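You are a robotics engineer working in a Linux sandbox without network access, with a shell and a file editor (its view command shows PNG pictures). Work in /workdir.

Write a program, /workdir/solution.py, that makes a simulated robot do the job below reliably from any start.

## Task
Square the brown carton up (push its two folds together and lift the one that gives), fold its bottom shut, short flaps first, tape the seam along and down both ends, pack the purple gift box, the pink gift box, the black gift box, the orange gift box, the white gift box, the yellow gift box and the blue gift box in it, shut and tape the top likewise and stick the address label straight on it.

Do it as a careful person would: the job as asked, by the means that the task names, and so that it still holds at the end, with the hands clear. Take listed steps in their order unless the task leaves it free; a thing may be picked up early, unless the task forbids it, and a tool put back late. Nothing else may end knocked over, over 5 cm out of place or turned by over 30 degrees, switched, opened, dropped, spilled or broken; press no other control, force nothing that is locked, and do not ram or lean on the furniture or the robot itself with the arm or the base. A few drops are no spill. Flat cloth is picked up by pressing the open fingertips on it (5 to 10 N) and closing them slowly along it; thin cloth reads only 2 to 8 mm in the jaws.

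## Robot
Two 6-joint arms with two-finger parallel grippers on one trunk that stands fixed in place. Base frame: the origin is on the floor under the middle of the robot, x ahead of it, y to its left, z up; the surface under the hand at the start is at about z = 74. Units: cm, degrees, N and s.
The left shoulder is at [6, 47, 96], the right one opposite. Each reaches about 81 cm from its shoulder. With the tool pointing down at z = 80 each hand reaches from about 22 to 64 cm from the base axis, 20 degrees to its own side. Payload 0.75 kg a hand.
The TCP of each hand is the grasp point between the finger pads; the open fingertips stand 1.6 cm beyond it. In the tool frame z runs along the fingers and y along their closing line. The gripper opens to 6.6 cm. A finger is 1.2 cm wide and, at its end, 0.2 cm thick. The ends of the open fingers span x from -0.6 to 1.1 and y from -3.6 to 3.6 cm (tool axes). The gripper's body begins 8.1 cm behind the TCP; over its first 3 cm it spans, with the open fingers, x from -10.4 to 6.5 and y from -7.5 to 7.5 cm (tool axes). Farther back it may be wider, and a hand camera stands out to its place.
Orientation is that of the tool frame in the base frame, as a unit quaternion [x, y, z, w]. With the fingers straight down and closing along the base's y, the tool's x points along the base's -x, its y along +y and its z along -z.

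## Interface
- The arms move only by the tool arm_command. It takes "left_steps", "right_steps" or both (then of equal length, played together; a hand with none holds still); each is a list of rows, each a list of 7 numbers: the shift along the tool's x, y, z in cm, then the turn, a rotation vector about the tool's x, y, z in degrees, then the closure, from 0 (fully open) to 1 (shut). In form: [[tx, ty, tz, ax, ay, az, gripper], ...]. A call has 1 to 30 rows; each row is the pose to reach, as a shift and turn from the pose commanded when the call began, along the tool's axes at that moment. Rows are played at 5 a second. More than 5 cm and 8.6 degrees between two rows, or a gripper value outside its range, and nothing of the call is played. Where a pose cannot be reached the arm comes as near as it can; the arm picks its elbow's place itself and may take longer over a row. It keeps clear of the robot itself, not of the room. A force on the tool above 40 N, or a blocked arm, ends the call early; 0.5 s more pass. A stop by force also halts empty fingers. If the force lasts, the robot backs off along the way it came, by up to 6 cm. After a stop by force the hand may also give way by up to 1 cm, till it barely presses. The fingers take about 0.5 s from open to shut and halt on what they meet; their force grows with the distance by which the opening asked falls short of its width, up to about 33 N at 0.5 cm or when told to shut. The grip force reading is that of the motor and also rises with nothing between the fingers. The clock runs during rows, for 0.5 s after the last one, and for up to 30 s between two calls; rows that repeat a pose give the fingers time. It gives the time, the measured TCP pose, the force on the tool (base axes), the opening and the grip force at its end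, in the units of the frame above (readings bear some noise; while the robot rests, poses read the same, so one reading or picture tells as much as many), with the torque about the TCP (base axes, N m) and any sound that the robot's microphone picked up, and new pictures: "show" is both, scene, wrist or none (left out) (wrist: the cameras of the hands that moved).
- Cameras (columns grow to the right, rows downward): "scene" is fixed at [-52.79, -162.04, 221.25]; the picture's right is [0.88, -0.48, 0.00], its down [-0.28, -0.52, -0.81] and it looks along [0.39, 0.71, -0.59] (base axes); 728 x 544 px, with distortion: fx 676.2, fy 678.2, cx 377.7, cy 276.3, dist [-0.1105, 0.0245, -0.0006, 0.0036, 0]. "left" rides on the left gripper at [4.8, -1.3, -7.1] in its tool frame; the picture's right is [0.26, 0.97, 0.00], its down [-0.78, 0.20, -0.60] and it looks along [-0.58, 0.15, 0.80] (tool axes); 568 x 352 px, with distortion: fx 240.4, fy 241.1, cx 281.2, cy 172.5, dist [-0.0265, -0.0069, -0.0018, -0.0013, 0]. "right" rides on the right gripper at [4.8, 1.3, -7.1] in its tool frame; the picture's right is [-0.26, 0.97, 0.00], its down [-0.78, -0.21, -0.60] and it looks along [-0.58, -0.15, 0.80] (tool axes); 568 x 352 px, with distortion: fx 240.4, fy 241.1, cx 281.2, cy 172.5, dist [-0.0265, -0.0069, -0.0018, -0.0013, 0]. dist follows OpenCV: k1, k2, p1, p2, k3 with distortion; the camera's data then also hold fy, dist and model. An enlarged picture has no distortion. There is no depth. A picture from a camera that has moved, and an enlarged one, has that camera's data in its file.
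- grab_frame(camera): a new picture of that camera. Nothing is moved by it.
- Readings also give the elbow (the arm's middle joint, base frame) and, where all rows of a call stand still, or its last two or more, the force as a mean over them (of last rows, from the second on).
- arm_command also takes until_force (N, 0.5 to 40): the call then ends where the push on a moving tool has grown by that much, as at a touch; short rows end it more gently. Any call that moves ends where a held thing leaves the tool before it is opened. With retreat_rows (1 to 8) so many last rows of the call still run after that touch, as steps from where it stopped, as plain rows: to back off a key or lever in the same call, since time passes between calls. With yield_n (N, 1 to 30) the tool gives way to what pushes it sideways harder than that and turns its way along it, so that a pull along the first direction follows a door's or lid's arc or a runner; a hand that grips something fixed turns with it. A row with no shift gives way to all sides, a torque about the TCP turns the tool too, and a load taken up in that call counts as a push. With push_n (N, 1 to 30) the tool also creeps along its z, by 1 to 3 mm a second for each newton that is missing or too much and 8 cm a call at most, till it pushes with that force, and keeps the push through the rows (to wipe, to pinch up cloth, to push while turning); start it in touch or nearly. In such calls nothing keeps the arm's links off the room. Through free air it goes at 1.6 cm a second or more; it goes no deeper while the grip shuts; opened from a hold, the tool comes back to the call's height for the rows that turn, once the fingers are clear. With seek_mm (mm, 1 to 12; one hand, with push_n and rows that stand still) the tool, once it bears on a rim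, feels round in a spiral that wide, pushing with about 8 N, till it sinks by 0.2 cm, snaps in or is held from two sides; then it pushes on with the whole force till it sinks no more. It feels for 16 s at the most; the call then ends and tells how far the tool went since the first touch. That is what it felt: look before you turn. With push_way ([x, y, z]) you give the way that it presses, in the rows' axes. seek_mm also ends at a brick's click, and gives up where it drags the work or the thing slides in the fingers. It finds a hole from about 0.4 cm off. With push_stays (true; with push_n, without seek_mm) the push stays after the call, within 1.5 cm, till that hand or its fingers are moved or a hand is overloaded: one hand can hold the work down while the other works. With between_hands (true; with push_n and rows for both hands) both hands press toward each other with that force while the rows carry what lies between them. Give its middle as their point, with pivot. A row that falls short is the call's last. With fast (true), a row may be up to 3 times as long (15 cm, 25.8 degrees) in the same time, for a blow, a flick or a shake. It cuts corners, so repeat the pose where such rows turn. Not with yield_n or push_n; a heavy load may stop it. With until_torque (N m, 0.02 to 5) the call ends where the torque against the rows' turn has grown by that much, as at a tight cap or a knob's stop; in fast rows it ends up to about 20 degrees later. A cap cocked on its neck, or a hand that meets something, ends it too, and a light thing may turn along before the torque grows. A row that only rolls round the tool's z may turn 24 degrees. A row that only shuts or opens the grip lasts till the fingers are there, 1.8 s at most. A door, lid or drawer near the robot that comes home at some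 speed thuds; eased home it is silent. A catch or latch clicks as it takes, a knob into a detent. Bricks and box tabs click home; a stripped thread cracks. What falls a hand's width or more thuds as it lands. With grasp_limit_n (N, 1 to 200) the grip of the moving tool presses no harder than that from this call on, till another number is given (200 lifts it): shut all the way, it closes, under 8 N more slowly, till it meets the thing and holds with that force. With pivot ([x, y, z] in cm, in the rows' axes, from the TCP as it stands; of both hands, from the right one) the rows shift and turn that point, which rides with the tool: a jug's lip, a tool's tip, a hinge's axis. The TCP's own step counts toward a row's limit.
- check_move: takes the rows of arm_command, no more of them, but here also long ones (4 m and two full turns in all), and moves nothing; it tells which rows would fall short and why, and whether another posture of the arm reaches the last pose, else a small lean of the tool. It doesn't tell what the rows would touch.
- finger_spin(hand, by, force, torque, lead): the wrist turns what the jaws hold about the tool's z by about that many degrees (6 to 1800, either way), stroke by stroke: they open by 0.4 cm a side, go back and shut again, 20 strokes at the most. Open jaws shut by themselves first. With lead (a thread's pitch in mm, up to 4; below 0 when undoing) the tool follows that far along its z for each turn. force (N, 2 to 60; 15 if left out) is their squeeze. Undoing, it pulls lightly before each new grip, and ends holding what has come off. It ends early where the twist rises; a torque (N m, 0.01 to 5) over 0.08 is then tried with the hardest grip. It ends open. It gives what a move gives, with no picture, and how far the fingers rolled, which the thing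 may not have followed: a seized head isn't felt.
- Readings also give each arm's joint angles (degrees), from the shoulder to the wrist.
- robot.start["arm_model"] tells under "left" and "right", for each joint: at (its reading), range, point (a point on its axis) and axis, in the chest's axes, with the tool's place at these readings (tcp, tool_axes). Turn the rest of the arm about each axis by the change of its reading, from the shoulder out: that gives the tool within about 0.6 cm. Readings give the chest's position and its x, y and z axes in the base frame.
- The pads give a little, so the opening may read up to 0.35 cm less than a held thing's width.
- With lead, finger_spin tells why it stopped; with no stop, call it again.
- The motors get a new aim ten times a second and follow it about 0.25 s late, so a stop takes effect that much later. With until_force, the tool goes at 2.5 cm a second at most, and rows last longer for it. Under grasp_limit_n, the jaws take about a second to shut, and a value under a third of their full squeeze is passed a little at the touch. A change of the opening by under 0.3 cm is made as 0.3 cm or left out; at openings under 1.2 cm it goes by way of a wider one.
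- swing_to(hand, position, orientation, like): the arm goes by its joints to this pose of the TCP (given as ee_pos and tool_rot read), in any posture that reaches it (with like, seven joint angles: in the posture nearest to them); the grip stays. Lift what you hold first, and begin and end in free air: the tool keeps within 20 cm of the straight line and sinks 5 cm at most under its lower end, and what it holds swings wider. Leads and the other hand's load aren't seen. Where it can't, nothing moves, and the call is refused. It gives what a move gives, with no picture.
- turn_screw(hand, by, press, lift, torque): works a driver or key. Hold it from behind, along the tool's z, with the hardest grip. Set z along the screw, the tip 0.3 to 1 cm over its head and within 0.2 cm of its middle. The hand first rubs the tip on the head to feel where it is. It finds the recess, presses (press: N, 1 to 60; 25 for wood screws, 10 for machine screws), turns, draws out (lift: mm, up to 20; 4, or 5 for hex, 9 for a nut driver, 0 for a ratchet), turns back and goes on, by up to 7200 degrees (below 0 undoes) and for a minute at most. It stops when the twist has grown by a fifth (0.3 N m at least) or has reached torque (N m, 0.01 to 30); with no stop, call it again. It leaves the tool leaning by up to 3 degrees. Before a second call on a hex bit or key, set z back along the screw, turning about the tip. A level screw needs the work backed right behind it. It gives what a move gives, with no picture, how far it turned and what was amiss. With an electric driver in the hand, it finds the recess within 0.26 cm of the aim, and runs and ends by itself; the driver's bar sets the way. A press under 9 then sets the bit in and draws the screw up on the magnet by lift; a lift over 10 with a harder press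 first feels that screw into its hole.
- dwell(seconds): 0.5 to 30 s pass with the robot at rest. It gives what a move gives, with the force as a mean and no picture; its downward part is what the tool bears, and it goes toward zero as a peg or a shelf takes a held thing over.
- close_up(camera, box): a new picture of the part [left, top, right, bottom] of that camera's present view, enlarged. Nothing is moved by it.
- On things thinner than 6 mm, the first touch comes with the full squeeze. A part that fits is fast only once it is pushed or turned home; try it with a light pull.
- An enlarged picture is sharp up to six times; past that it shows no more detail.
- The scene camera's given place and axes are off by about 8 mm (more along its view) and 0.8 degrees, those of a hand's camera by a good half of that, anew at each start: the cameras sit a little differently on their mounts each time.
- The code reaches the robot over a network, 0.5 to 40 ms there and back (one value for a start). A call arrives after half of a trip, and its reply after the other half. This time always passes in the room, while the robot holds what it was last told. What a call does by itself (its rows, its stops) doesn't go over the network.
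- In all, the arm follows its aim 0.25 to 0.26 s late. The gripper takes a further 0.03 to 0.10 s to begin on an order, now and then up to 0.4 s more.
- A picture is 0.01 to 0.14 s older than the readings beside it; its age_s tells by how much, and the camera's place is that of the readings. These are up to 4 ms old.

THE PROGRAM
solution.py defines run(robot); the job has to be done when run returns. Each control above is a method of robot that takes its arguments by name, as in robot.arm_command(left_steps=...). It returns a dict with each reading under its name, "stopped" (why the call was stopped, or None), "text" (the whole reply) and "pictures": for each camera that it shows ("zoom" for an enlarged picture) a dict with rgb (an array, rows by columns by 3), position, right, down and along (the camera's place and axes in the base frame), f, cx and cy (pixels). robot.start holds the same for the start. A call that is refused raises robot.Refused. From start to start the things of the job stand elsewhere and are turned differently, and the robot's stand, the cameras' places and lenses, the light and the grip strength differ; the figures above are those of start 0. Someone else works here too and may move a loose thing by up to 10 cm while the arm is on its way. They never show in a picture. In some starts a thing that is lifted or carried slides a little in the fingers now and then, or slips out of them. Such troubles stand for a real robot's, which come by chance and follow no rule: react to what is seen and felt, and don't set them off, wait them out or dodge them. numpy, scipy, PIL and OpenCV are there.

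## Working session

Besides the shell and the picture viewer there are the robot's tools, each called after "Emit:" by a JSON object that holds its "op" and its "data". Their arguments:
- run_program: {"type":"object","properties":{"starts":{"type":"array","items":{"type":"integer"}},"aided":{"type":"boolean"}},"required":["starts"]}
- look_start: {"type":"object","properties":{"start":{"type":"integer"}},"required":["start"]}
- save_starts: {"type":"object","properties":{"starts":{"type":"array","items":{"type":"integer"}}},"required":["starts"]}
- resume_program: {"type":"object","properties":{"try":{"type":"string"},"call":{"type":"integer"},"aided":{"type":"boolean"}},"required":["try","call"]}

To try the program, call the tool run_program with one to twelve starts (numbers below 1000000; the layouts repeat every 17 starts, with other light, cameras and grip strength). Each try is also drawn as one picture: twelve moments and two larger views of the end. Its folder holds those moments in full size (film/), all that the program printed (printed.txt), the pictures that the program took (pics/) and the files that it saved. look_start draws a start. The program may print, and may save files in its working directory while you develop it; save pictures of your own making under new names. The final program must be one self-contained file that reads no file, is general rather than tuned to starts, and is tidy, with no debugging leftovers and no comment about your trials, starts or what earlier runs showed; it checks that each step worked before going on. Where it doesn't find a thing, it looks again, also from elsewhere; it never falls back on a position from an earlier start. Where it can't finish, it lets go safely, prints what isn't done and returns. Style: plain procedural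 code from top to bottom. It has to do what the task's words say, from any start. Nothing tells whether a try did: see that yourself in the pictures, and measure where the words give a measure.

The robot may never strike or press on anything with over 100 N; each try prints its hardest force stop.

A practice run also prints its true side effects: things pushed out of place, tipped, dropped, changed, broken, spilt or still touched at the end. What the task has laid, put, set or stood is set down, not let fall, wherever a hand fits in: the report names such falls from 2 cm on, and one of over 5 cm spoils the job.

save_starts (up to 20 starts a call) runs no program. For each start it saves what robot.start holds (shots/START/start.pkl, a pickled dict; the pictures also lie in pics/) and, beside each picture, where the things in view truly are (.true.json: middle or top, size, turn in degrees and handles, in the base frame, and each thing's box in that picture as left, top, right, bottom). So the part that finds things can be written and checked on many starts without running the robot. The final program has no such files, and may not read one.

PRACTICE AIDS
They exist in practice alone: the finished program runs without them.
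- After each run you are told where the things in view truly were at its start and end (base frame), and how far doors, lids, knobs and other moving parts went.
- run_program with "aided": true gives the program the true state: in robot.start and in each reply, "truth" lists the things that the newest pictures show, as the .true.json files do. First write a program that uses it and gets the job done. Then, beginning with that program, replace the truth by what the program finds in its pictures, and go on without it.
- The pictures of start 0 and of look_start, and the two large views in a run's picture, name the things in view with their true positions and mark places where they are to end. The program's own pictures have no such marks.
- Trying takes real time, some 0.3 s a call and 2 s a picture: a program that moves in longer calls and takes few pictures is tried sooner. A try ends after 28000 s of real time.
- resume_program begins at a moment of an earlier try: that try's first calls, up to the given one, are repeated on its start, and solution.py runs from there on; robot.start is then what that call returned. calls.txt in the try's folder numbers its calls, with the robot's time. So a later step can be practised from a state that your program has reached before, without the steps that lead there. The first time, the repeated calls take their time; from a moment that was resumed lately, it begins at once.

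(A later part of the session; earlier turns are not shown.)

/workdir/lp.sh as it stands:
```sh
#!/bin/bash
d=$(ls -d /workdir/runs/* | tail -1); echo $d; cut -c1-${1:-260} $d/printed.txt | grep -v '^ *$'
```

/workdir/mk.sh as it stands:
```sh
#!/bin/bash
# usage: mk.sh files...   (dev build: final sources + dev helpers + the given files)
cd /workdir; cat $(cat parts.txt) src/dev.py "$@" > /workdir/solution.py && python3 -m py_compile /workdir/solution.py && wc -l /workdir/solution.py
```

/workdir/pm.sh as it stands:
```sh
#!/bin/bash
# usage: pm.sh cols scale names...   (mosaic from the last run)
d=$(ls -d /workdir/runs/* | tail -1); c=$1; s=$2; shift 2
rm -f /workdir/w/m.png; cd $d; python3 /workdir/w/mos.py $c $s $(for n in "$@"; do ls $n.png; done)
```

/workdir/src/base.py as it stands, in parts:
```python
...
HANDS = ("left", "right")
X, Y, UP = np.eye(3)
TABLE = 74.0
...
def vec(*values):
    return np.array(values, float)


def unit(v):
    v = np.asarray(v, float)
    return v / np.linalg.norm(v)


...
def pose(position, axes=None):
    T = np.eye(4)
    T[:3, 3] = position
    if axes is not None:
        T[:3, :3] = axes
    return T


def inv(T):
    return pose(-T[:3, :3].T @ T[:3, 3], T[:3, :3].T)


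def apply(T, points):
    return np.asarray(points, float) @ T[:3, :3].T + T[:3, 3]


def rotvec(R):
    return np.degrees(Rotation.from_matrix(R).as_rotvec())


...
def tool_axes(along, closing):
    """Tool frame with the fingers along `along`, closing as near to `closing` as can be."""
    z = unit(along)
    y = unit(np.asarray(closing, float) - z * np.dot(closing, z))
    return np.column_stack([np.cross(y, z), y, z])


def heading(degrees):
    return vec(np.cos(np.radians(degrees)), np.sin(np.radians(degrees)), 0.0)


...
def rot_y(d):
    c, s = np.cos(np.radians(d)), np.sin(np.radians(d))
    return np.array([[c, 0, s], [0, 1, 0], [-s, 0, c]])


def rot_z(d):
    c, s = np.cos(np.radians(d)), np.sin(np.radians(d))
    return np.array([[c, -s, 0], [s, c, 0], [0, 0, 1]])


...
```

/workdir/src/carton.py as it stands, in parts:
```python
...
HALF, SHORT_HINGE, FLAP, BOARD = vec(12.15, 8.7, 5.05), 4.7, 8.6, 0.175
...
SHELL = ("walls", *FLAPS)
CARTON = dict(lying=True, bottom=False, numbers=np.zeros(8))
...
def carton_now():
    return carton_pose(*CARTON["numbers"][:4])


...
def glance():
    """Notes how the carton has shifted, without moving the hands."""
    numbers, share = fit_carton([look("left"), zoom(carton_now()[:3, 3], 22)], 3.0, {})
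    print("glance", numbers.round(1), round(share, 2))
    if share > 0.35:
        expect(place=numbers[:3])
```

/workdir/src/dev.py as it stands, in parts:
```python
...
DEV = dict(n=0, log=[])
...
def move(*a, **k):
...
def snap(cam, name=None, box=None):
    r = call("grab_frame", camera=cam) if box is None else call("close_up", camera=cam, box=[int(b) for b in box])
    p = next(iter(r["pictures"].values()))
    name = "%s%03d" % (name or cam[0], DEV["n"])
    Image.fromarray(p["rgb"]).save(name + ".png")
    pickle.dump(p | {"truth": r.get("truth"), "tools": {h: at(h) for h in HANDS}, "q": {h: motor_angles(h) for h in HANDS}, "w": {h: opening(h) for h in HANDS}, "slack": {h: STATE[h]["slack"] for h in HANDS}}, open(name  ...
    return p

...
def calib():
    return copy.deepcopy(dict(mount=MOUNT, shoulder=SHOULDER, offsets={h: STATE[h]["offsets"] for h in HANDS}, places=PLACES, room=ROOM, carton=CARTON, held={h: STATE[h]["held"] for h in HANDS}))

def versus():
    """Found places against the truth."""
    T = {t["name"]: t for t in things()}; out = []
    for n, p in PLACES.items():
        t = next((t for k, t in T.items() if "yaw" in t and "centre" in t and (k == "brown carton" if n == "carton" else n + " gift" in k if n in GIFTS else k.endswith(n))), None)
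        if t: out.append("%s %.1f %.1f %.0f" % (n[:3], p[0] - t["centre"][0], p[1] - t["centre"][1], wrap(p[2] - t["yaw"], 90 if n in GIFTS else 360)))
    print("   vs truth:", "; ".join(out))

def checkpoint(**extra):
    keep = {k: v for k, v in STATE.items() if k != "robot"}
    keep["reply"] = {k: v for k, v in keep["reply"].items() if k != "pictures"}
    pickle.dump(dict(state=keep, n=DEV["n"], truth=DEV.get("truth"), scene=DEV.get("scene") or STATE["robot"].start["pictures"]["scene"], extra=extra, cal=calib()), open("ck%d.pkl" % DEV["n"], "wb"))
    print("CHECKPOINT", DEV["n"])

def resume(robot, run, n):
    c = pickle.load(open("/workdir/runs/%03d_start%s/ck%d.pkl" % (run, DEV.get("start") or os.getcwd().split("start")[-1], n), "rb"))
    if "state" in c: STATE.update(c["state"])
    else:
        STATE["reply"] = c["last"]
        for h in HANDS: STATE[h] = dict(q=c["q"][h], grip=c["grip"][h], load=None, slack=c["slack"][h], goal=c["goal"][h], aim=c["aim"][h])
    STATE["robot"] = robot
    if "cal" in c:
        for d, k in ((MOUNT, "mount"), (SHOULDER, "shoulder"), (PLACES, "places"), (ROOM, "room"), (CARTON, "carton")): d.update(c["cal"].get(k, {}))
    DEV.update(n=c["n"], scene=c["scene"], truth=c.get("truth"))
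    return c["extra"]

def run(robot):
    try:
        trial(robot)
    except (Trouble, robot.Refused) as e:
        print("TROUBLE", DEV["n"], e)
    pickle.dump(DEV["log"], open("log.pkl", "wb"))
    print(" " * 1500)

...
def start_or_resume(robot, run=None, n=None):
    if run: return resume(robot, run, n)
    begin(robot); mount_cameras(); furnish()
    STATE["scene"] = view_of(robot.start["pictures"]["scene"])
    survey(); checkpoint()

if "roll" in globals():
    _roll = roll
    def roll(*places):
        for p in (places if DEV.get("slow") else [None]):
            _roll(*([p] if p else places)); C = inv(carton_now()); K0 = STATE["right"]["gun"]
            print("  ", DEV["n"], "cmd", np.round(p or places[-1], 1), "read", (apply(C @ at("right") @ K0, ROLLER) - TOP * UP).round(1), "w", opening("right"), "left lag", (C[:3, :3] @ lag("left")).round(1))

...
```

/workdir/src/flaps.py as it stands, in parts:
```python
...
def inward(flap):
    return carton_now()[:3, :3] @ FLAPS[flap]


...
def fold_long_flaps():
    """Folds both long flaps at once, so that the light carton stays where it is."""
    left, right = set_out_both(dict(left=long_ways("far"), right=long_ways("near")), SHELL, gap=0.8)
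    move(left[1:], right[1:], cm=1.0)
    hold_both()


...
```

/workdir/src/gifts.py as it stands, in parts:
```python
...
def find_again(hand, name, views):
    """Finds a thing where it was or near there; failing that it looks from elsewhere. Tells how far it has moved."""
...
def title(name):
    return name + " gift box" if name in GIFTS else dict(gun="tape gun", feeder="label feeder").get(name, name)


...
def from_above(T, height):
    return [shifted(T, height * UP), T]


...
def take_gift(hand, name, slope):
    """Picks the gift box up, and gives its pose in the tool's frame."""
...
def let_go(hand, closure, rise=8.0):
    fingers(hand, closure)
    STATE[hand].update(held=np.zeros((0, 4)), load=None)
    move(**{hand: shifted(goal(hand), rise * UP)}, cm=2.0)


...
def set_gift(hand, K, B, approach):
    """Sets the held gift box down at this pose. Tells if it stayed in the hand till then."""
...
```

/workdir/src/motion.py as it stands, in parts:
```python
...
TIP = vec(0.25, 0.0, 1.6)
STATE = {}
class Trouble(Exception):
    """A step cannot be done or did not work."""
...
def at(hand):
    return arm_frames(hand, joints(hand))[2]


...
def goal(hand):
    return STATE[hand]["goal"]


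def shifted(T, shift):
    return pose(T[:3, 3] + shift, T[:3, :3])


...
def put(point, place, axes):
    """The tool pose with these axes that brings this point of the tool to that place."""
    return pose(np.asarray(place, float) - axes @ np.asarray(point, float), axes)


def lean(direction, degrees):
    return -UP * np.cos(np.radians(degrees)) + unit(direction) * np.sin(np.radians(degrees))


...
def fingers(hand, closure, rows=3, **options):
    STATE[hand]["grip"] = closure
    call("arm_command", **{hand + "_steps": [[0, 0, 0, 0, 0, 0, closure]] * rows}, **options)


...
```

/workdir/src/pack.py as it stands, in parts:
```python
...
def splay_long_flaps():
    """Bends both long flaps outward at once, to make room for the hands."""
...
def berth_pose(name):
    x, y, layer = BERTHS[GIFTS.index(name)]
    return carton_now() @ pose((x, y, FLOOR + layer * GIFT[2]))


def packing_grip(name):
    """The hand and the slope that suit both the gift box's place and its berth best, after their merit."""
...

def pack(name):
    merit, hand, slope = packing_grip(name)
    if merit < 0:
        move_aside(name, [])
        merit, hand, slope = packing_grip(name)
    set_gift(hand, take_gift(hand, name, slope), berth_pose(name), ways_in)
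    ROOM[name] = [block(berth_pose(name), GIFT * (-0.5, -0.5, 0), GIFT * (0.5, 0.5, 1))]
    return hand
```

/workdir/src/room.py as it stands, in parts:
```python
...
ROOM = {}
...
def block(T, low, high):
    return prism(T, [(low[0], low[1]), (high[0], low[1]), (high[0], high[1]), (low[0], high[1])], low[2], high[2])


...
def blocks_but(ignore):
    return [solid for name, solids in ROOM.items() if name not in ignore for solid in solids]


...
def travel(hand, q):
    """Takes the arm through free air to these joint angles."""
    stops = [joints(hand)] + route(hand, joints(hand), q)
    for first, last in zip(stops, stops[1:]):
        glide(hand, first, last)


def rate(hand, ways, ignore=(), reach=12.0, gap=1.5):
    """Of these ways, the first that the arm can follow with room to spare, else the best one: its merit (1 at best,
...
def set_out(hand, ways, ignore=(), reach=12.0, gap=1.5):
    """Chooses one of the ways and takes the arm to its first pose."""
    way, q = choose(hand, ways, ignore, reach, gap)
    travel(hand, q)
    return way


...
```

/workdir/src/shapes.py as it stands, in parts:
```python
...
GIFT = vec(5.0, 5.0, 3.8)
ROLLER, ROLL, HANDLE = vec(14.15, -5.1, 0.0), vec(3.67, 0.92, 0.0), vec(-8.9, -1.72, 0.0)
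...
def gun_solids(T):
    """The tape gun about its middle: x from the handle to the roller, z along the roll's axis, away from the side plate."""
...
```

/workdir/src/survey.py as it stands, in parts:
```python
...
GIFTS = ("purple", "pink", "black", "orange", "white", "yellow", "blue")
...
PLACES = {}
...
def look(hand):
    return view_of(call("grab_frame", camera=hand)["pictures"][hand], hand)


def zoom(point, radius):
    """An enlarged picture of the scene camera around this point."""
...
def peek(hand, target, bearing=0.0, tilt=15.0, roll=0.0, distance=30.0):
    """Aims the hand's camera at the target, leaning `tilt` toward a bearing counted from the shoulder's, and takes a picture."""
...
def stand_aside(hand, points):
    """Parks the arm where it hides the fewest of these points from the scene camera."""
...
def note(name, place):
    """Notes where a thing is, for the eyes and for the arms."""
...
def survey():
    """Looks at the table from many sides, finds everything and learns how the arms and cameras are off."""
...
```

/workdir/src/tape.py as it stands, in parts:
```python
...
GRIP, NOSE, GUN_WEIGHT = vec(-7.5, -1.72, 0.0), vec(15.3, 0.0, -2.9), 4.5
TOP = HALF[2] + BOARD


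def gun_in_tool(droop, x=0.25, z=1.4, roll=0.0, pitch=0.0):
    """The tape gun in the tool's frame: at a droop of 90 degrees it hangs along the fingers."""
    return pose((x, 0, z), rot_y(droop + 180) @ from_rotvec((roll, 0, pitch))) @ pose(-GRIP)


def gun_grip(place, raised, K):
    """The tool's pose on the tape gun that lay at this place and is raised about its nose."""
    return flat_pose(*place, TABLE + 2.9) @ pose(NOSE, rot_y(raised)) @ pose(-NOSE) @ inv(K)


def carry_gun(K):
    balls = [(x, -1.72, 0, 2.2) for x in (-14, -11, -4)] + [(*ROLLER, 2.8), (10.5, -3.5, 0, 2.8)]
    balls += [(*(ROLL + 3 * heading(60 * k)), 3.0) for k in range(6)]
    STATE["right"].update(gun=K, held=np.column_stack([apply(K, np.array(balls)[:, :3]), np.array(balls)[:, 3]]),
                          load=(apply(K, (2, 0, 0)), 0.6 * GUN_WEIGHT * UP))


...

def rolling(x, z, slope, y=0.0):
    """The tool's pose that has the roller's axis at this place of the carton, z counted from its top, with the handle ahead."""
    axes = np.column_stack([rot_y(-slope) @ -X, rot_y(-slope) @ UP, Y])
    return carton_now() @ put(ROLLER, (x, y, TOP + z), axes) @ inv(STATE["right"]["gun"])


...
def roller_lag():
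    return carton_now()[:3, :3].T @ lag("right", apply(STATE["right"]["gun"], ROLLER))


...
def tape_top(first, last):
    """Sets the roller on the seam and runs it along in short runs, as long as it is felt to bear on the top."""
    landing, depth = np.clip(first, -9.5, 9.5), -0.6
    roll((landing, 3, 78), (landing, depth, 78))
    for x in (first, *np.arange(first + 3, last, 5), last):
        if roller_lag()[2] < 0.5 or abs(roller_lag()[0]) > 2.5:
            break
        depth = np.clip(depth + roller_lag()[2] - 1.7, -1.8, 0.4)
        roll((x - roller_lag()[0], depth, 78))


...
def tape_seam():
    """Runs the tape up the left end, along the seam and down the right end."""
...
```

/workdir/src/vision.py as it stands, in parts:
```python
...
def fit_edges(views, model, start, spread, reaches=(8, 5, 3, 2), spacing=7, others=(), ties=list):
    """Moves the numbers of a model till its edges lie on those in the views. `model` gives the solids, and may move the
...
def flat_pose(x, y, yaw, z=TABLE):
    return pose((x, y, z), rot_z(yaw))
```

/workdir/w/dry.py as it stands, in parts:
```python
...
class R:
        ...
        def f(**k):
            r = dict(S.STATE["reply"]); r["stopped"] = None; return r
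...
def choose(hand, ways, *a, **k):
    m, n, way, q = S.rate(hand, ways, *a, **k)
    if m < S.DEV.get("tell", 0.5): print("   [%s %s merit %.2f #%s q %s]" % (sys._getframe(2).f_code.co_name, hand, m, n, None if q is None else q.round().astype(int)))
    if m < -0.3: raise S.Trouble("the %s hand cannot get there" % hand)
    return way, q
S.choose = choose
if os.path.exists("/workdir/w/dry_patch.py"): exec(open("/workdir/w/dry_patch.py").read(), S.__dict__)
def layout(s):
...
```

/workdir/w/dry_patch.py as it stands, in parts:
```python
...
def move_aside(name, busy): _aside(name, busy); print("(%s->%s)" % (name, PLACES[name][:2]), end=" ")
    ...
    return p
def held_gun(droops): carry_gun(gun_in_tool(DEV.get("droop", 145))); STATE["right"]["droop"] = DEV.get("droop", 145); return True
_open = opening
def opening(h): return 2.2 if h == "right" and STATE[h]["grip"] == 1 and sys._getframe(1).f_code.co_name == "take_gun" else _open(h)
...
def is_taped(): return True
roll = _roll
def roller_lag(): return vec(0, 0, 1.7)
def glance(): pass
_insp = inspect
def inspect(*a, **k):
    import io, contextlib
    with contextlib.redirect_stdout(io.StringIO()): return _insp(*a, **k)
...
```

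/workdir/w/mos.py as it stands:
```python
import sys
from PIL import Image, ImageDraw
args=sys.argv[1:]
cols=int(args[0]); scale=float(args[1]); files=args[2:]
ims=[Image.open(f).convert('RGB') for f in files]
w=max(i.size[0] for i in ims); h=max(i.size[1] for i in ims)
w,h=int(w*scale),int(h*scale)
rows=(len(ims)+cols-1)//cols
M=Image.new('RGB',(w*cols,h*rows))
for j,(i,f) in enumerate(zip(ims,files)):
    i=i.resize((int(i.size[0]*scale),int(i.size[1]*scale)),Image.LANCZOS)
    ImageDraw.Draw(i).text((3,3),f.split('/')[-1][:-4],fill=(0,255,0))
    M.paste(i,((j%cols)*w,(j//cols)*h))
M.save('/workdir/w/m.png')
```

Emit:
{"op": "resume_program", "data": {"try": "089_start15", "call": 572, "aided": true}}

```text
start 15: the program ran to its end; ended at 959 s after 27 calls; force stops 0; side effects: none; picture: runs/090_start15/film.png
truly, at the start (base frame, cm): purple gift box middle [44.2, 43.7, 75.9], turned 147.0 degrees; brown carton inside top [36.7, 9.8, 82.8], turned -62.0 degrees; pink gift box middle [31.4, 39.9, 75.9], turned -76.0 degrees; black gift box middle [35.4, 30.9, 75.9], turned 38.0 degrees; orange gift box middle [43.5, 31.7, 75.9], turned -176.0 degrees; white gift box middle [56.0, -49.5, 75.9], turned 161.0 degrees; yellow gift box middle [36.6, -50.0, 75.9], turned 69.0 degrees; blue gift box middle [75.6, -32.7, 75.9], turned -15.0 degrees; address label middle [61.0, 25.5, 81.5], turned -52.0 degrees; brown carton left bottom flap middle [31.1, 10.8, 74.9], turned to 0.0 degrees (shut 90.0, open 0.0); brown carton left wall middle [39.0, 14.9, 74.9], turned to 2.0 degrees (shut 90.0, open 0.0); brown carton front bottom flap middle [32.3, 7.5, 74.2], turned to 0.0 degrees (shut 90.0, open 0.0); brown carton left top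 flap middle [47.0, 19.1, 74.9], turned to 0.0 degrees (shut 90.0, open 0.0); brown carton back bottom flap middle [40.2, -7.6, 75.2], turned to 0.0 degrees (shut 90.0, open 0.0); brown carton front top flap middle [49.0, 16.2, 74.2], turned to 0.0 degrees (shut 90.0, open 0.0); brown carton right bottom flap middle [42.2, -10.5, 74.5], turned to -0.0 degrees (shut 90.0, open 0.0)
truly, at the end (base frame, cm): brown carton middle [43.4, 7.1, 79.2], turned -48.0 degrees; address label middle [40.3, 3.6, 84.5], turned -140.0 degrees; brown carton left top flap middle [32.1, 6.9, 83.9], turned to 90.0 degrees (shut 90.0, open 0.0); brown carton front top flap middle [40.2, 4.2, 84.3], turned to 90.3 degrees (shut 90.0, open 0.0); brown carton back top flap middle [34.2, -2.2, 84.3], turned to 89.9 degrees (shut 90.0, open 0.0); brown carton left wall middle [29.0, 10.0, 79.2], turned to 87.7 degrees (shut 90.0, open 0.0); brown carton right top flap middle [42.4, -5.0, 83.3], turned to 98.0 degrees (shut 90.0, open 0.0); brown carton back wall middle [31.0, -5.1, 79.2], turned to 92.3 degrees (shut 90.0, open 0.0); brown carton back bottom flap middle [34.2, -2.2, 74.2], turned to 90.0 degrees (shut 90.0, open 0.0); brown carton right bottom flap middle [42.4, -4.9, 74.5], turned to 89.7 degrees (shut 90.0, open 0.0); brown carton right wall middle [45.4, -8.0, 79.2], turned to 87.7 degrees (shut 90.0, open 0.0); red tape gun middle [45.2, -29.5, 76.9], turned -7.0 degrees; label feeder middle [63.1, 27.1, 77.7], turned -52.0 degrees; red spring middle [36.7, -62.0, 75.0], turned -90.0 degrees
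truly, parts that move: brown carton left bottom flap turns from 90 (shut) to 0 (open) degrees: 0 at the start, 0 to 89.7 on the way, 89.7 at the end; brown carton left wall turns from 90 (shut) to 0 (open) degrees: 2 at the start, 2 to 87.8 on the way, 87.7 at the end; brown carton front bottom flap turns from 90 (shut) to 0 (open) degrees: 0 at the start, 0 to 90 on the way, 90 at the end; brown carton left top flap turns from 90 (shut) to 0 (open) degrees: 0 at the start, 0 to 90 on the way, 90 at the end; brown carton back bottom flap turns from 90 (shut) to 0 (open) degrees: 0 at the start, 0 to 90 on the way, 90 at the end; brown carton front top flap turns from 90 (shut) to 0 (open) degrees: 0 at the start, 0 to 90.3 on the way, 90.3 at the end; brown carton right bottom flap turns from 90 (shut) to 0 (open) degrees: -0 at the start, -0 to 89.7 on the way, 89.7 at the end; brown carton back top flap turns from 90 (shut) to 0 (open) degrees: 90 at the start, 89.9 to 90 on the way, 89.9 at the end
0.9789493781957261 1
576 far [0.4 0.2 0.3] [0.4 0.2 1.9] [-5.3, -7.4, 23.0] (array([-0.1,  3.9,  6.2]), -143.0, 7, [84.5, 86.3])
578 mid [0.5 0.3 0.3] [0.4 0.2 1.8] [-4.0, -8.2, 22.6] (array([-0.1,  4. ,  6.2]), -143.0, 6, [84.4, 86.3])
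580 open [0.6 0.3 0.3] [0.4 0.2 1.7] [-2.7, -5.6, 19.8] (array([-0.2,  4.2,  5.9]), -143.0, 6, [84.4, 85.8])
582 out [ 0.  -0.1 -0.1] [0.4 0.3 1.7] [-2.6, -5.7, 19.3] (array([-0.2,  4.2,  5.9]), -143.0, 6, [84.4, 85.7])
584 away [-0.1 -0.2 -0.3] [0.4 0.3 1.7] [-2.5, -6.0, 19.0] (array([-0.2,  4.2,  5.9]), -143.0, 6, [84.4, 85.7])
586 wiped [-0.1 -0.1 -0.2] [-0.1 -0.1 -0.2] [-1.2, 0.1, -3.8] (array([-5. ,  4.1,  5.3]), -140.0, 0, [84.4, 84.5])
CHECKPOINT 586
595 end [-0.1  0.1 -0.1] [-0.   0.  -0.1] [-0.7, 0.0, -4.0] (array([-4.1,  6.7,  5.3]), -140.0, 0, [84.4, 84.5])
CHECKPOINT 599
```

```bash
cd /workdir; ./lp.sh 200; ./pm.sh 4 0.5 'z*' 'l[0-9]*'
```

```text
/workdir/runs/090_start15
0.9789493781957261 1
576 far [0.4 0.2 0.3] [0.4 0.2 1.9] [-5.3, -7.4, 23.0] (array([-0.1,  3.9,  6.2]), -143.0, 7, [84.5, 86.3])
578 mid [0.5 0.3 0.3] [0.4 0.2 1.8] [-4.0, -8.2, 22.6] (array([-0.1,  4. ,  6.2]), -143.0, 6, [84.4, 86.3])
580 open [0.6 0.3 0.3] [0.4 0.2 1.7] [-2.7, -5.6, 19.8] (array([-0.2,  4.2,  5.9]), -143.0, 6, [84.4, 85.8])
582 out [ 0.  -0.1 -0.1] [0.4 0.3 1.7] [-2.6, -5.7, 19.3] (array([-0.2,  4.2,  5.9]), -143.0, 6, [84.4, 85.7])
584 away [-0.1 -0.2 -0.3] [0.4 0.3 1.7] [-2.5, -6.0, 19.0] (array([-0.2,  4.2,  5.9]), -143.0, 6, [84.4, 85.7])
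586 wiped [-0.1 -0.1 -0.2] [-0.1 -0.1 -0.2] [-1.2, 0.1, -3.8] (array([-5. ,  4.1,  5.3]), -140.0, 0, [84.4, 84.5])
CHECKPOINT 586
595 end [-0.1  0.1 -0.1] [-0.   0.  -0.1] [-0.7, 0.0, -4.0] (array([-4.1,  6.7,  5.3]), -140.0, 0, [84.4, 84.5])
CHECKPOINT 599
```

View /workdir/w/m.png

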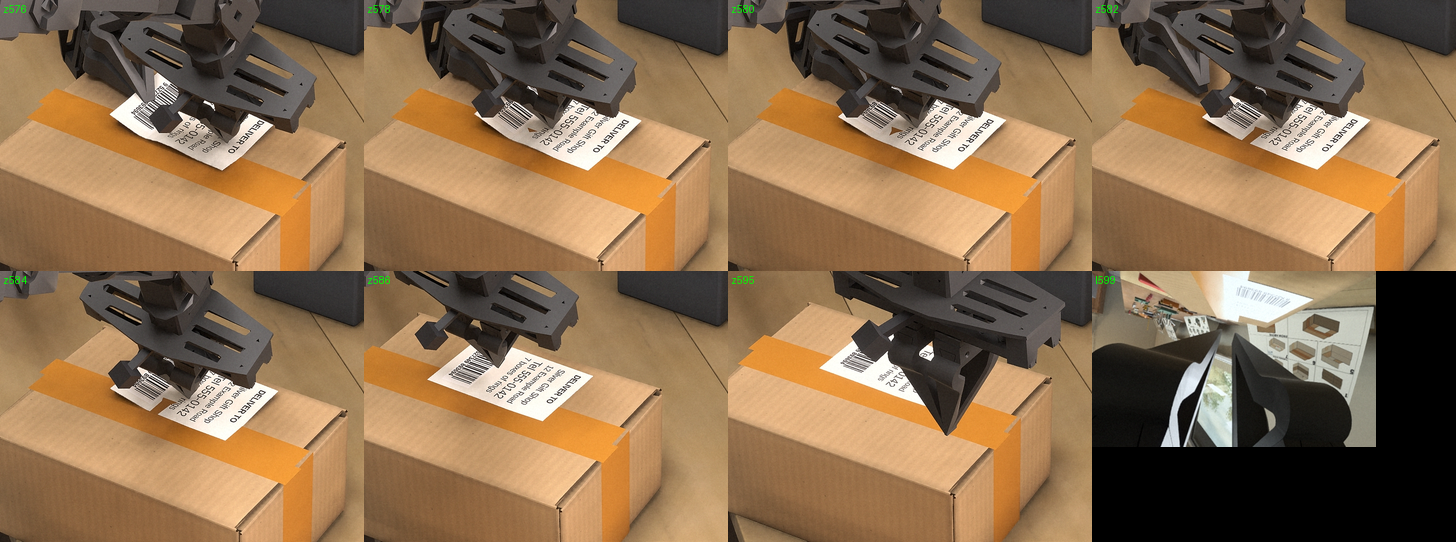

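```bash
cd /workdir; cat > src/label.py <<'E'


# ---------------------------------------------------------------- the label

# Its frame: at the end that the feeder offers, with x along it.
LABEL, NIP, LABEL_Y = vec(11.4, 7.6), 1.5, 3.7


def label_solids(L, bends):
    """The label in thirds, each bent down from the one before."""
    solids = []
    for bend in bends:
        L = L @ pose((0, 0, 0), rot_y(bend))
        solids.append(block(L, (0, -LABEL[1] / 2, 0), (LABEL[0] / 3, LABEL[1] / 2, 0.02)))
        L = L @ pose((LABEL[0] / 3, 0, 0))
    return solids


def label_grip(pitch, slant, flip):
    return put(TIP, (NIP, 0, 0), tool_axes(rot_z(slant) @ lean(X, 90 - pitch), flip * UP))


def peeling_way(G):
    L = flat_pose(*PLACES["feeder"]) @ pose((0, -8.3, 7.5), rot_z(90))
    back = shifted(L @ G, -4 * unit((L @ G)[:3, 2] * (1, 1, 0)))
    return [shifted(back, 5 * UP), back, L @ G, L @ pose((-6, 0, 1)) @ G, L @ pose((-10.5, 0, 4)) @ G, L @ pose((-9, 0, 12)) @ G]


def laying_way(G):
    """The label's far end lands first, and the fingers come down on an arc about it."""
    reach = LABEL[0] - NIP
    places = [vec(LABEL[0] / 2 - NIP - reach * np.cos(angle), LABEL_Y, TOP + reach * np.sin(angle)) for angle in np.radians((42, 32, 24, 16, 9, 5))]
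    return [carton_now() @ pose(place) @ G for place in [places[0] + 3 * UP] + places]


def held_label(style):
    """The left tool's pose on the label as the cameras show it, or None if the hand holds none."""
    L = at("left") @ inv(label_grip(0, *style[1:]))
    slid = lambda x: pose((x[0], x[1], 0), rot_z(x[2]))
    model = lambda x: label_solids(L @ slid(x), (x[3], x[4], x[4] / 2))
    middle, views = apply(L, (5.7, 0, -1)), []
    for bearing, tilt in ((0, 25), (-40, 35), (40, 45)):
        views += [peek("right", middle, bearing, tilt, distance=24), zoom(middle, 14)]
        fits = [fit_edges(views, model, (0, 0, yaw, 0, 12), (0.7, 0.7, 6, 4, 8), (16, 10, 6, 4, 3, 2)) for yaw in (0, -10, 10)]
        numbers, _, share = max(fits, key=lambda fit: fit[2])
        print("label", numbers.round(1), round(share, 2))
        if share > 0.35:
            return inv(slid(numbers)) @ label_grip(*style)
    return None


def take_label():
    """Peels the label off the feeder and brings it over the carton. Gives the left tool's pose on it."""
    styles = [(pitch, slant, flip) for slant in (0, -20, 20, -35, 35) for pitch in (22, 30, 40) for flip in (1, -1)]
    for attempt in range(5):
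        fingers("left", 0.6)
        stand_aside("right", carton_now()[None, :3, 3])
        fitting = [style for style in styles if rate("left", [laying_way(label_grip(*style))], SHELL)[0] > 0.3] or styles
        merit, number, _, q = rate("left", [peeling_way(label_grip(*style)) for style in fitting], ["feeder"], reach=8, gap=1.0)
        if merit < -0.3:
            break
        G = label_grip(*fitting[number])
        travel("left", q)
        if find_again("left", "feeder", [look("left"), zoom(vec(*PLACES["feeder"][:2], TABLE + 6), 14)]) > 2.0:
            continue
        move(left=peeling_way(G)[1])
        move(left=peeling_way(G)[2], cm=1.0)
        fingers("left", 1.0, 5, grasp_limit_n=200)
        move(left=peeling_way(G)[3:], cm=1.2)
        STATE["left"]["held"] = np.array([(*apply(inv(G), (x, y, -0.55 * x)), 2.0) for x in (4, 9) for y in (-2.5, 2.5)])
        travel("left", choose("left", [laying_way(G)], SHELL)[1])
        G = held_label(fitting[number])
        STATE["left"]["held"] = np.zeros((0, 4))
        if G is not None:
            return G
    raise Trouble("could not peel the label off")


def dab(axes, x, y, depth=0.8):
    """The way of the shut right hand onto a place of the label."""
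    return [carton_now() @ put(TIP, (x, LABEL_Y + y, TOP + z), axes) for z in (3, 1, -depth)]


def press_label(axes, places):
    for x, y in places:
        way = dab(axes, x, y)
        move(right=way[:2])
        move(right=way[2], cm=0.7, hold=2)
        move(right=way[0])


def label_lies():
    """Looks whether the label lies flat and straight on the carton's top."""
    views = inspect()
    C = carton_now() @ pose((0, LABEL_Y, TOP + 0.05), rot_z(180))
    model = lambda x: label_solids(C @ pose((x[0], x[1], 0), rot_z(x[2])) @ pose((-LABEL[0] / 2, 0, 0)), (0, 0, -x[3]))
    numbers, _, share = fit_edges(views + [peek("left", C[:3, 3], 40, 45, distance=22)], model, np.zeros(4), (1, 1, 5, 10), (12, 8, 5, 3, 2))
    print("lies", numbers.round(1), round(share, 2))
    return share > 0.35 and abs(numbers[2]) < 10 and numbers[3] < 8


def stick_label():
    """Lays the label on the far half of the top, has the right hand keep it there while the left lets go, and presses it on."""
    G = take_label()
    glance("right")
    move(left=laying_way(G), cm=0.7)
    fingers("right", 1.0)
    options = [tool_axes(lean(unit(Y - 0.4 * X), slope), flip * X) for slope in (25, 35, 45) for flip in (1, -1)]
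    ways = [[shifted(dab(axes, 3.8, 0)[0], 3 * UP)] + dab(axes, 3.8, 2.6) + dab(axes, 0, 0) for axes in options]
    axes = carton_now()[:3, :3].T @ set_out("right", ways, SHELL)[0][:3, :3]
    press_label(axes, [(3.8, 0)])
    move(right=dab(axes, 0, 0), cm=0.8)
    fingers("left", 0.85)
    move(left=[shifted(goal("left"), rise * UP - back * inward("lefthand")) for back, rise in ((3.5, 0.7), (12, 9))], cm=1.0)
    move(right=dab(axes, 0, 0)[0])
    for attempt in range(2):
        press_label(axes, [(x, y) for x in (-3.8, 0, 3.8) for y in (0, -2.6, 2.6)])
        move(right=shifted(goal("right"), 6 * UP))
        if label_lies():
            return
        set_out("right", [dab(axes, 0, 0)[:1]])
    raise Trouble("the label does not lie flat and straight")
E
python3 - <<'E'
p='src/carton.py'; s=open(p).read()
s=s.replace('def glance():','def glance(hand):').replace('[look("left"), zoom(carton_now()','[look(hand), zoom(carton_now()')
open(p,'w').write(s)
p='src/tape.py'; s=open(p).read()
s=s.replace('glance()','glance("left")')
old=s[s.index('def carry_gun('):s.index('def rolling(')]
new='''def carry_gun(numbers):
    K = gun_in_tool(*numbers)
    balls = np.array([(x, -1.72, 0, 2.2) for x in (-14, -11, -4)] + [(*ROLLER, 2.8), (10.5, -3.5, 0, 2.8)]
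                     + [(*(ROLL + 3 * heading(60 * k)), 3.0) for k in range(6)])
    GUN["seat"] = numbers
    STATE["right"].update(held=np.column_stack([apply(K, balls[:, :3]), balls[:, 3]]), load=(apply(K, (2, 0, 0)), 0.6 * GUN_WEIGHT * UP))


def held_gun(droops):
    """Notes how the tape gun sits in the right hand. Tells if it is there."""
    if not 1.6 < opening("right") < 3.4:
        return False
    STATE["right"]["held"] = np.zeros((0, 4))
    T = at("right")
    views = [look("right"), look("left"), zoom(apply(T @ gun_in_tool(droops[0]), ROLL), 22)]
    fits = [fit_edges(views, lambda x: gun_solids(T @ gun_in_tool(*x)), (droop, 0.25, 1.0, 0, 0), (10, 1, 1, 2, 3), (24, 16, 10, 6, 4, 3, 2),
                      others=blocks_but(["gun"])) for droop in droops]
    numbers, errors, share = max(fits, key=lambda fit: fit[2])
    print("gun", numbers.round(1), round(share, 2))
    carry_gun(numbers)
    return share > 0.3


def take_gun():
    """Takes the tape gun by its handle, and lets it swing round in the fingers till it hangs as it is needed."""
    for attempt in range(4):
        fingers("right", 0.0)
        ways = lambda: [from_above(gun_grip(PLACES["gun"], 0, gun_in_tool(droop)), 8) for droop in (20, 10, 0, 35)]
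        set_out("right", ways(), ["gun"], gap=0.8)
        if find_again("right", "gun", [look("right"), zoom(vec(*PLACES["gun"][:2], TABLE), 20)]) > 2.0:
            continue
        way = min(ways(), key=lambda way: np.linalg.norm(rotvec(goal("right")[:3, :3].T @ way[0][:3, :3])))
        move(right=[shifted(way[1], 3 * UP), way[1]], cm=1.5)
        fingers("right", 1.0, 5, grasp_limit_n=200)
        if 1.6 < opening("right") < 3.4:
            hanging = gun_grip(PLACES["gun"], 90, gun_in_tool(139))
            hanging[:3, 3] = (*way[1][:2, 3] + 8 * heading(PLACES["gun"][2])[:2], TABLE + 27)
            move(right=[pose(hanging[:3, 3], way[1][:3, :3]), hanging], cm=2.0)
            fingers("right", 1.0, 8, grasp_limit_n=10)
            fingers("right", 1.0, 6, grasp_limit_n=200)
            if held_gun((140, 132, 148, 122)):
                del ROOM["gun"], PLACES["gun"]
                return
        let_go("right", 0.0)
    raise Trouble("could not pick up the tape gun")


def put_gun_back():
    """Stands the tape gun on its nose and lays it down, letting it swing back in the fingers."""
    if held_gun(GUN["seat"][:1]):
        seat, lying = GUN["seat"], lambda droop: vec(droop, *GUN["seat"][1:3], 0, 0)
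        ways = [[gun_grip(GUN["home"], raised * t, gun_in_tool(*(t * seat + (1 - t) * lying(droop)))) for t in np.linspace(1, 0, 8)]
                for raised in (70, 60) for droop in (20, 5, 35)]
        STATE["right"]["held"] = np.zeros((0, 4))
        way, q = choose("right", [[shifted(way[0], 5 * UP)] + way for way in ways], gap=0.8)
        carry_gun(seat)
        travel("right", q)
        move(right=way[1], cm=1.5)
        STATE["right"]["load"] = None
        move(right=way[2:], cm=1.5)
    let_go("right", 0.0)
    note("gun", GUN["home"])
    find_again("right", "gun", [look("right"), zoom(vec(*GUN["home"][:2], TABLE), 22)])


'''
s=s.replace(old,new).replace('inv(STATE["right"]["gun"])','inv(gun_in_tool(*GUN["seat"]))').replace('apply(STATE["right"]["gun"], ROLLER)','apply(gun_in_tool(*GUN["seat"]), ROLLER)')
s=s.replace("TOP = HALF[2] + BOARD\n","TOP = HALF[2] + BOARD\nGUN = {}\n")
s=s.replace("    roll((landing, 3, 78), (landing, depth, 78))","    roll((landing, 3, 78), (landing, depth, 78, -0.6))").replace("roll((x - roller_lag()[0], depth, 78))","roll((x - roller_lag()[0], depth, 78, -0.6))")
s+='''

def tape_shut():
    """Tapes the seam that the left hand holds shut, and again while any of the tape is missing."""
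    for attempt in range(3):
        take_gun()
        tape_seam()
        put_gun_back()
        if is_taped():
            return
        for hand in HANDS:
            fingers(hand, 1.0)
        fold_long_flaps()
    raise Trouble("the tape would not stick all along")
'''
open(p,'w').write(s)
p='src/pack.py'; s=open(p).read()
old=s[s.index('def pack('):]
new='''def pack(name):
    for attempt in range(4):
        merit, hand, slope = packing_grip(name)
        if merit < 0:
            move_aside(name, [])
            merit, hand, slope = packing_grip(name)
        place = PLACES[name]
        if set_gift(hand, take_gift(hand, name, slope), berth_pose(name), ways_in):
            ROOM[name] = [block(berth_pose(name), GIFT * (-0.5, -0.5, 0), GIFT * (0.5, 0.5, 1))]
            return
        print("LOST", name)
        note(name, place)
        find_again(hand, name, [look(hand)])
    raise Trouble("could not pack the %s" % title(name))


def pack_all():
    splay_long_flaps()
    for name in GIFTS:
        pack(name)
    for name in GIFTS:
        del ROOM[name]
    inspect()
'''
open(p,'w').write(s.replace(old,new))
p='src/dev.py'; s=open(p).read()
s=s.replace('K0 = STATE["right"]["gun"]','K0 = gun_in_tool(*GUN["seat"])').replace('if "roll" in globals():','if False:').replace("carton=CARTON,","carton=CARTON, gun=GUN,").replace('(CARTON, "carton")):','(CARTON, "carton"), (GUN, "gun")):')
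s=s.replace("    survey(); checkpoint()","    survey(); GUN['home'] = PLACES['gun']; checkpoint()")
s+='''

STEPS = "lay_ready square stand_up crease_short_flaps fold_long_flaps tape_shut tip_over stand_up pack_all fold_top_flaps tape_shut stick_label".split()
def whole(robot, run=None, n=None, last=99):
    first = (start_or_resume(robot, run, n) or {}).get("step", 0)
    if not run: versus()
    for k, step in list(enumerate(STEPS))[first:last]:
        DEV["step"] = step
        globals()[step]()
        print("==", k, step, "t=%d" % STATE["reply"]["time_s"], end=" "); checkpoint(step=k + 1)
    print("ALL DONE")
'''
s=s.replace('print("TROUBLE", DEV["n"], e)','import traceback; print("TROUBLE", DEV["n"], e, [f.name for f in traceback.extract_tb(e.__traceback__)][2:]); checkpoint(); snap("scene")')
s=s.replace('    print(" " * 1500)','    print(" " * 2500)')
open(p,'w').write(s)
p='w/dry_patch.py'; s=open(p).read()
s=s.replace('carry_gun(gun_in_tool(DEV.get("droop", 145))); STATE["right"]["droop"] = DEV.get("droop", 145); return True','carry_gun(vec(DEV.get("droop", 145), 1, 1.2, 0, 0)); return True').replace("roll = _roll\n","").replace("def glance(): pass","def glance(h): pass")
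s+='''
def held_label(style): peek("right", at("left")[:3, 3], 0, 25, distance=24); print("[label %s]" % (style,), end=" "); return label_grip(*style)
def label_lies(): return True
def everything(first=0):
    GUN["home"] = PLACES["gun"]
    for step in STEPS[first:]: globals()[step]()
'''
open(p,'w').write(s)
E
sed -i '/print("set", round/d' src/gifts.py; ./mk.sh; cat w/mklay.py; (OMP_NUM_THREADS=1 python3 w/dry.py 'everything()' 0 4 9 12 > /tmp/d1.txt 2>&1 &  OMP_NUM_THREADS=1 python3 w/dry.py 'everything()' 13 15 16 > /tmp/d2.txt 2>&1; wait); cat /tmp/d1.txt /tmp/d2.txt
```

```text
2186 /workdir/solution.py
exec(open("/workdir/w/off.py").read())
for d in sys.argv[1:]:
    s=int(d.split("start")[1]); cks=sorted(glob.glob("/workdir/runs/%s/ck*.pkl"%d), key=lambda f:int(f.split("ck")[-1][:-4]))
    if cks: c=pickle.load(open(cks[0],"rb")); out=dict(places=c["cal"]["places"],edge=c["state"]["edge"])
    else:
        fresh(); furnish(); A=run_views(d); V=[v for v in A if v["file"][0]=="S"][1:2]+[v for v in A if v["file"][0]=="z"][:3]+[v for v in A if v["hand"]][:16]; STATE["scene"]=V[0]
        calibrate(V); out=dict(places=dict(PLACES),edge=front_edge(V))
    pickle.dump(out,open("/workdir/w/lay/%d.pkl"%(s%17),"wb")); print(s,out["edge"],{k:out["places"][k].round() for k in ("carton","gun","easel")})
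start 0 [slide [ 34.   3. -77.]->[ 36.   3. -77.]] (pink->[46. 48.]) [label (22, 0, 1)] ok 365 calls 22s
start 4 (orange->[36. 32.]) (black->[42. 42.]) [label (22, 0, 1)] ok 368 calls 27s
start 9 [slide [ 31.   3. -70.]->[ 34.   5. -82.]] (purple->[46. 42.]) (black->[34. 50.]) [label (30, -20, -1)] ok 375 calls 23s
start 12 (purple->[36. 52.]) [label (40, 0, 1)] ok 353 calls 22s
start 13 (yellow->[ 48. -42.]) (black->[36. 52.]) [label (22, 0, 1)] ok 371 calls 23s
start 15 (black->[36. 52.]) (blue->[ 52. -52.]) [label (40, 0, 1)] ok 368 calls 22s
start 16 (pink->[54. 44.]) [label (22, 0, 1)] ok 359 calls 25s
```

```bash
cd /workdir; cat > w/all.py <<'E'

def trial(robot):
    whole(robot)
E
./mk.sh w/all.py
cat > sum.sh <<'E'
#!/bin/bash
# usage: sum.sh RUN [lines] [width]: the tail of each start's print-out
for d in /workdir/runs/$(printf %03d $1)_start*; do echo "--- $(basename $d)"; grep -v '^ *$' $d/printed.txt | sed 's/np.float64//g; s/  */ /g; s/CHECKPOINT /ck/' | tail -${2:-4} | cut -c1-${3:-200}; done
E
chmod +x sum.sh
```

```text
2189 /workdir/solution.py
```

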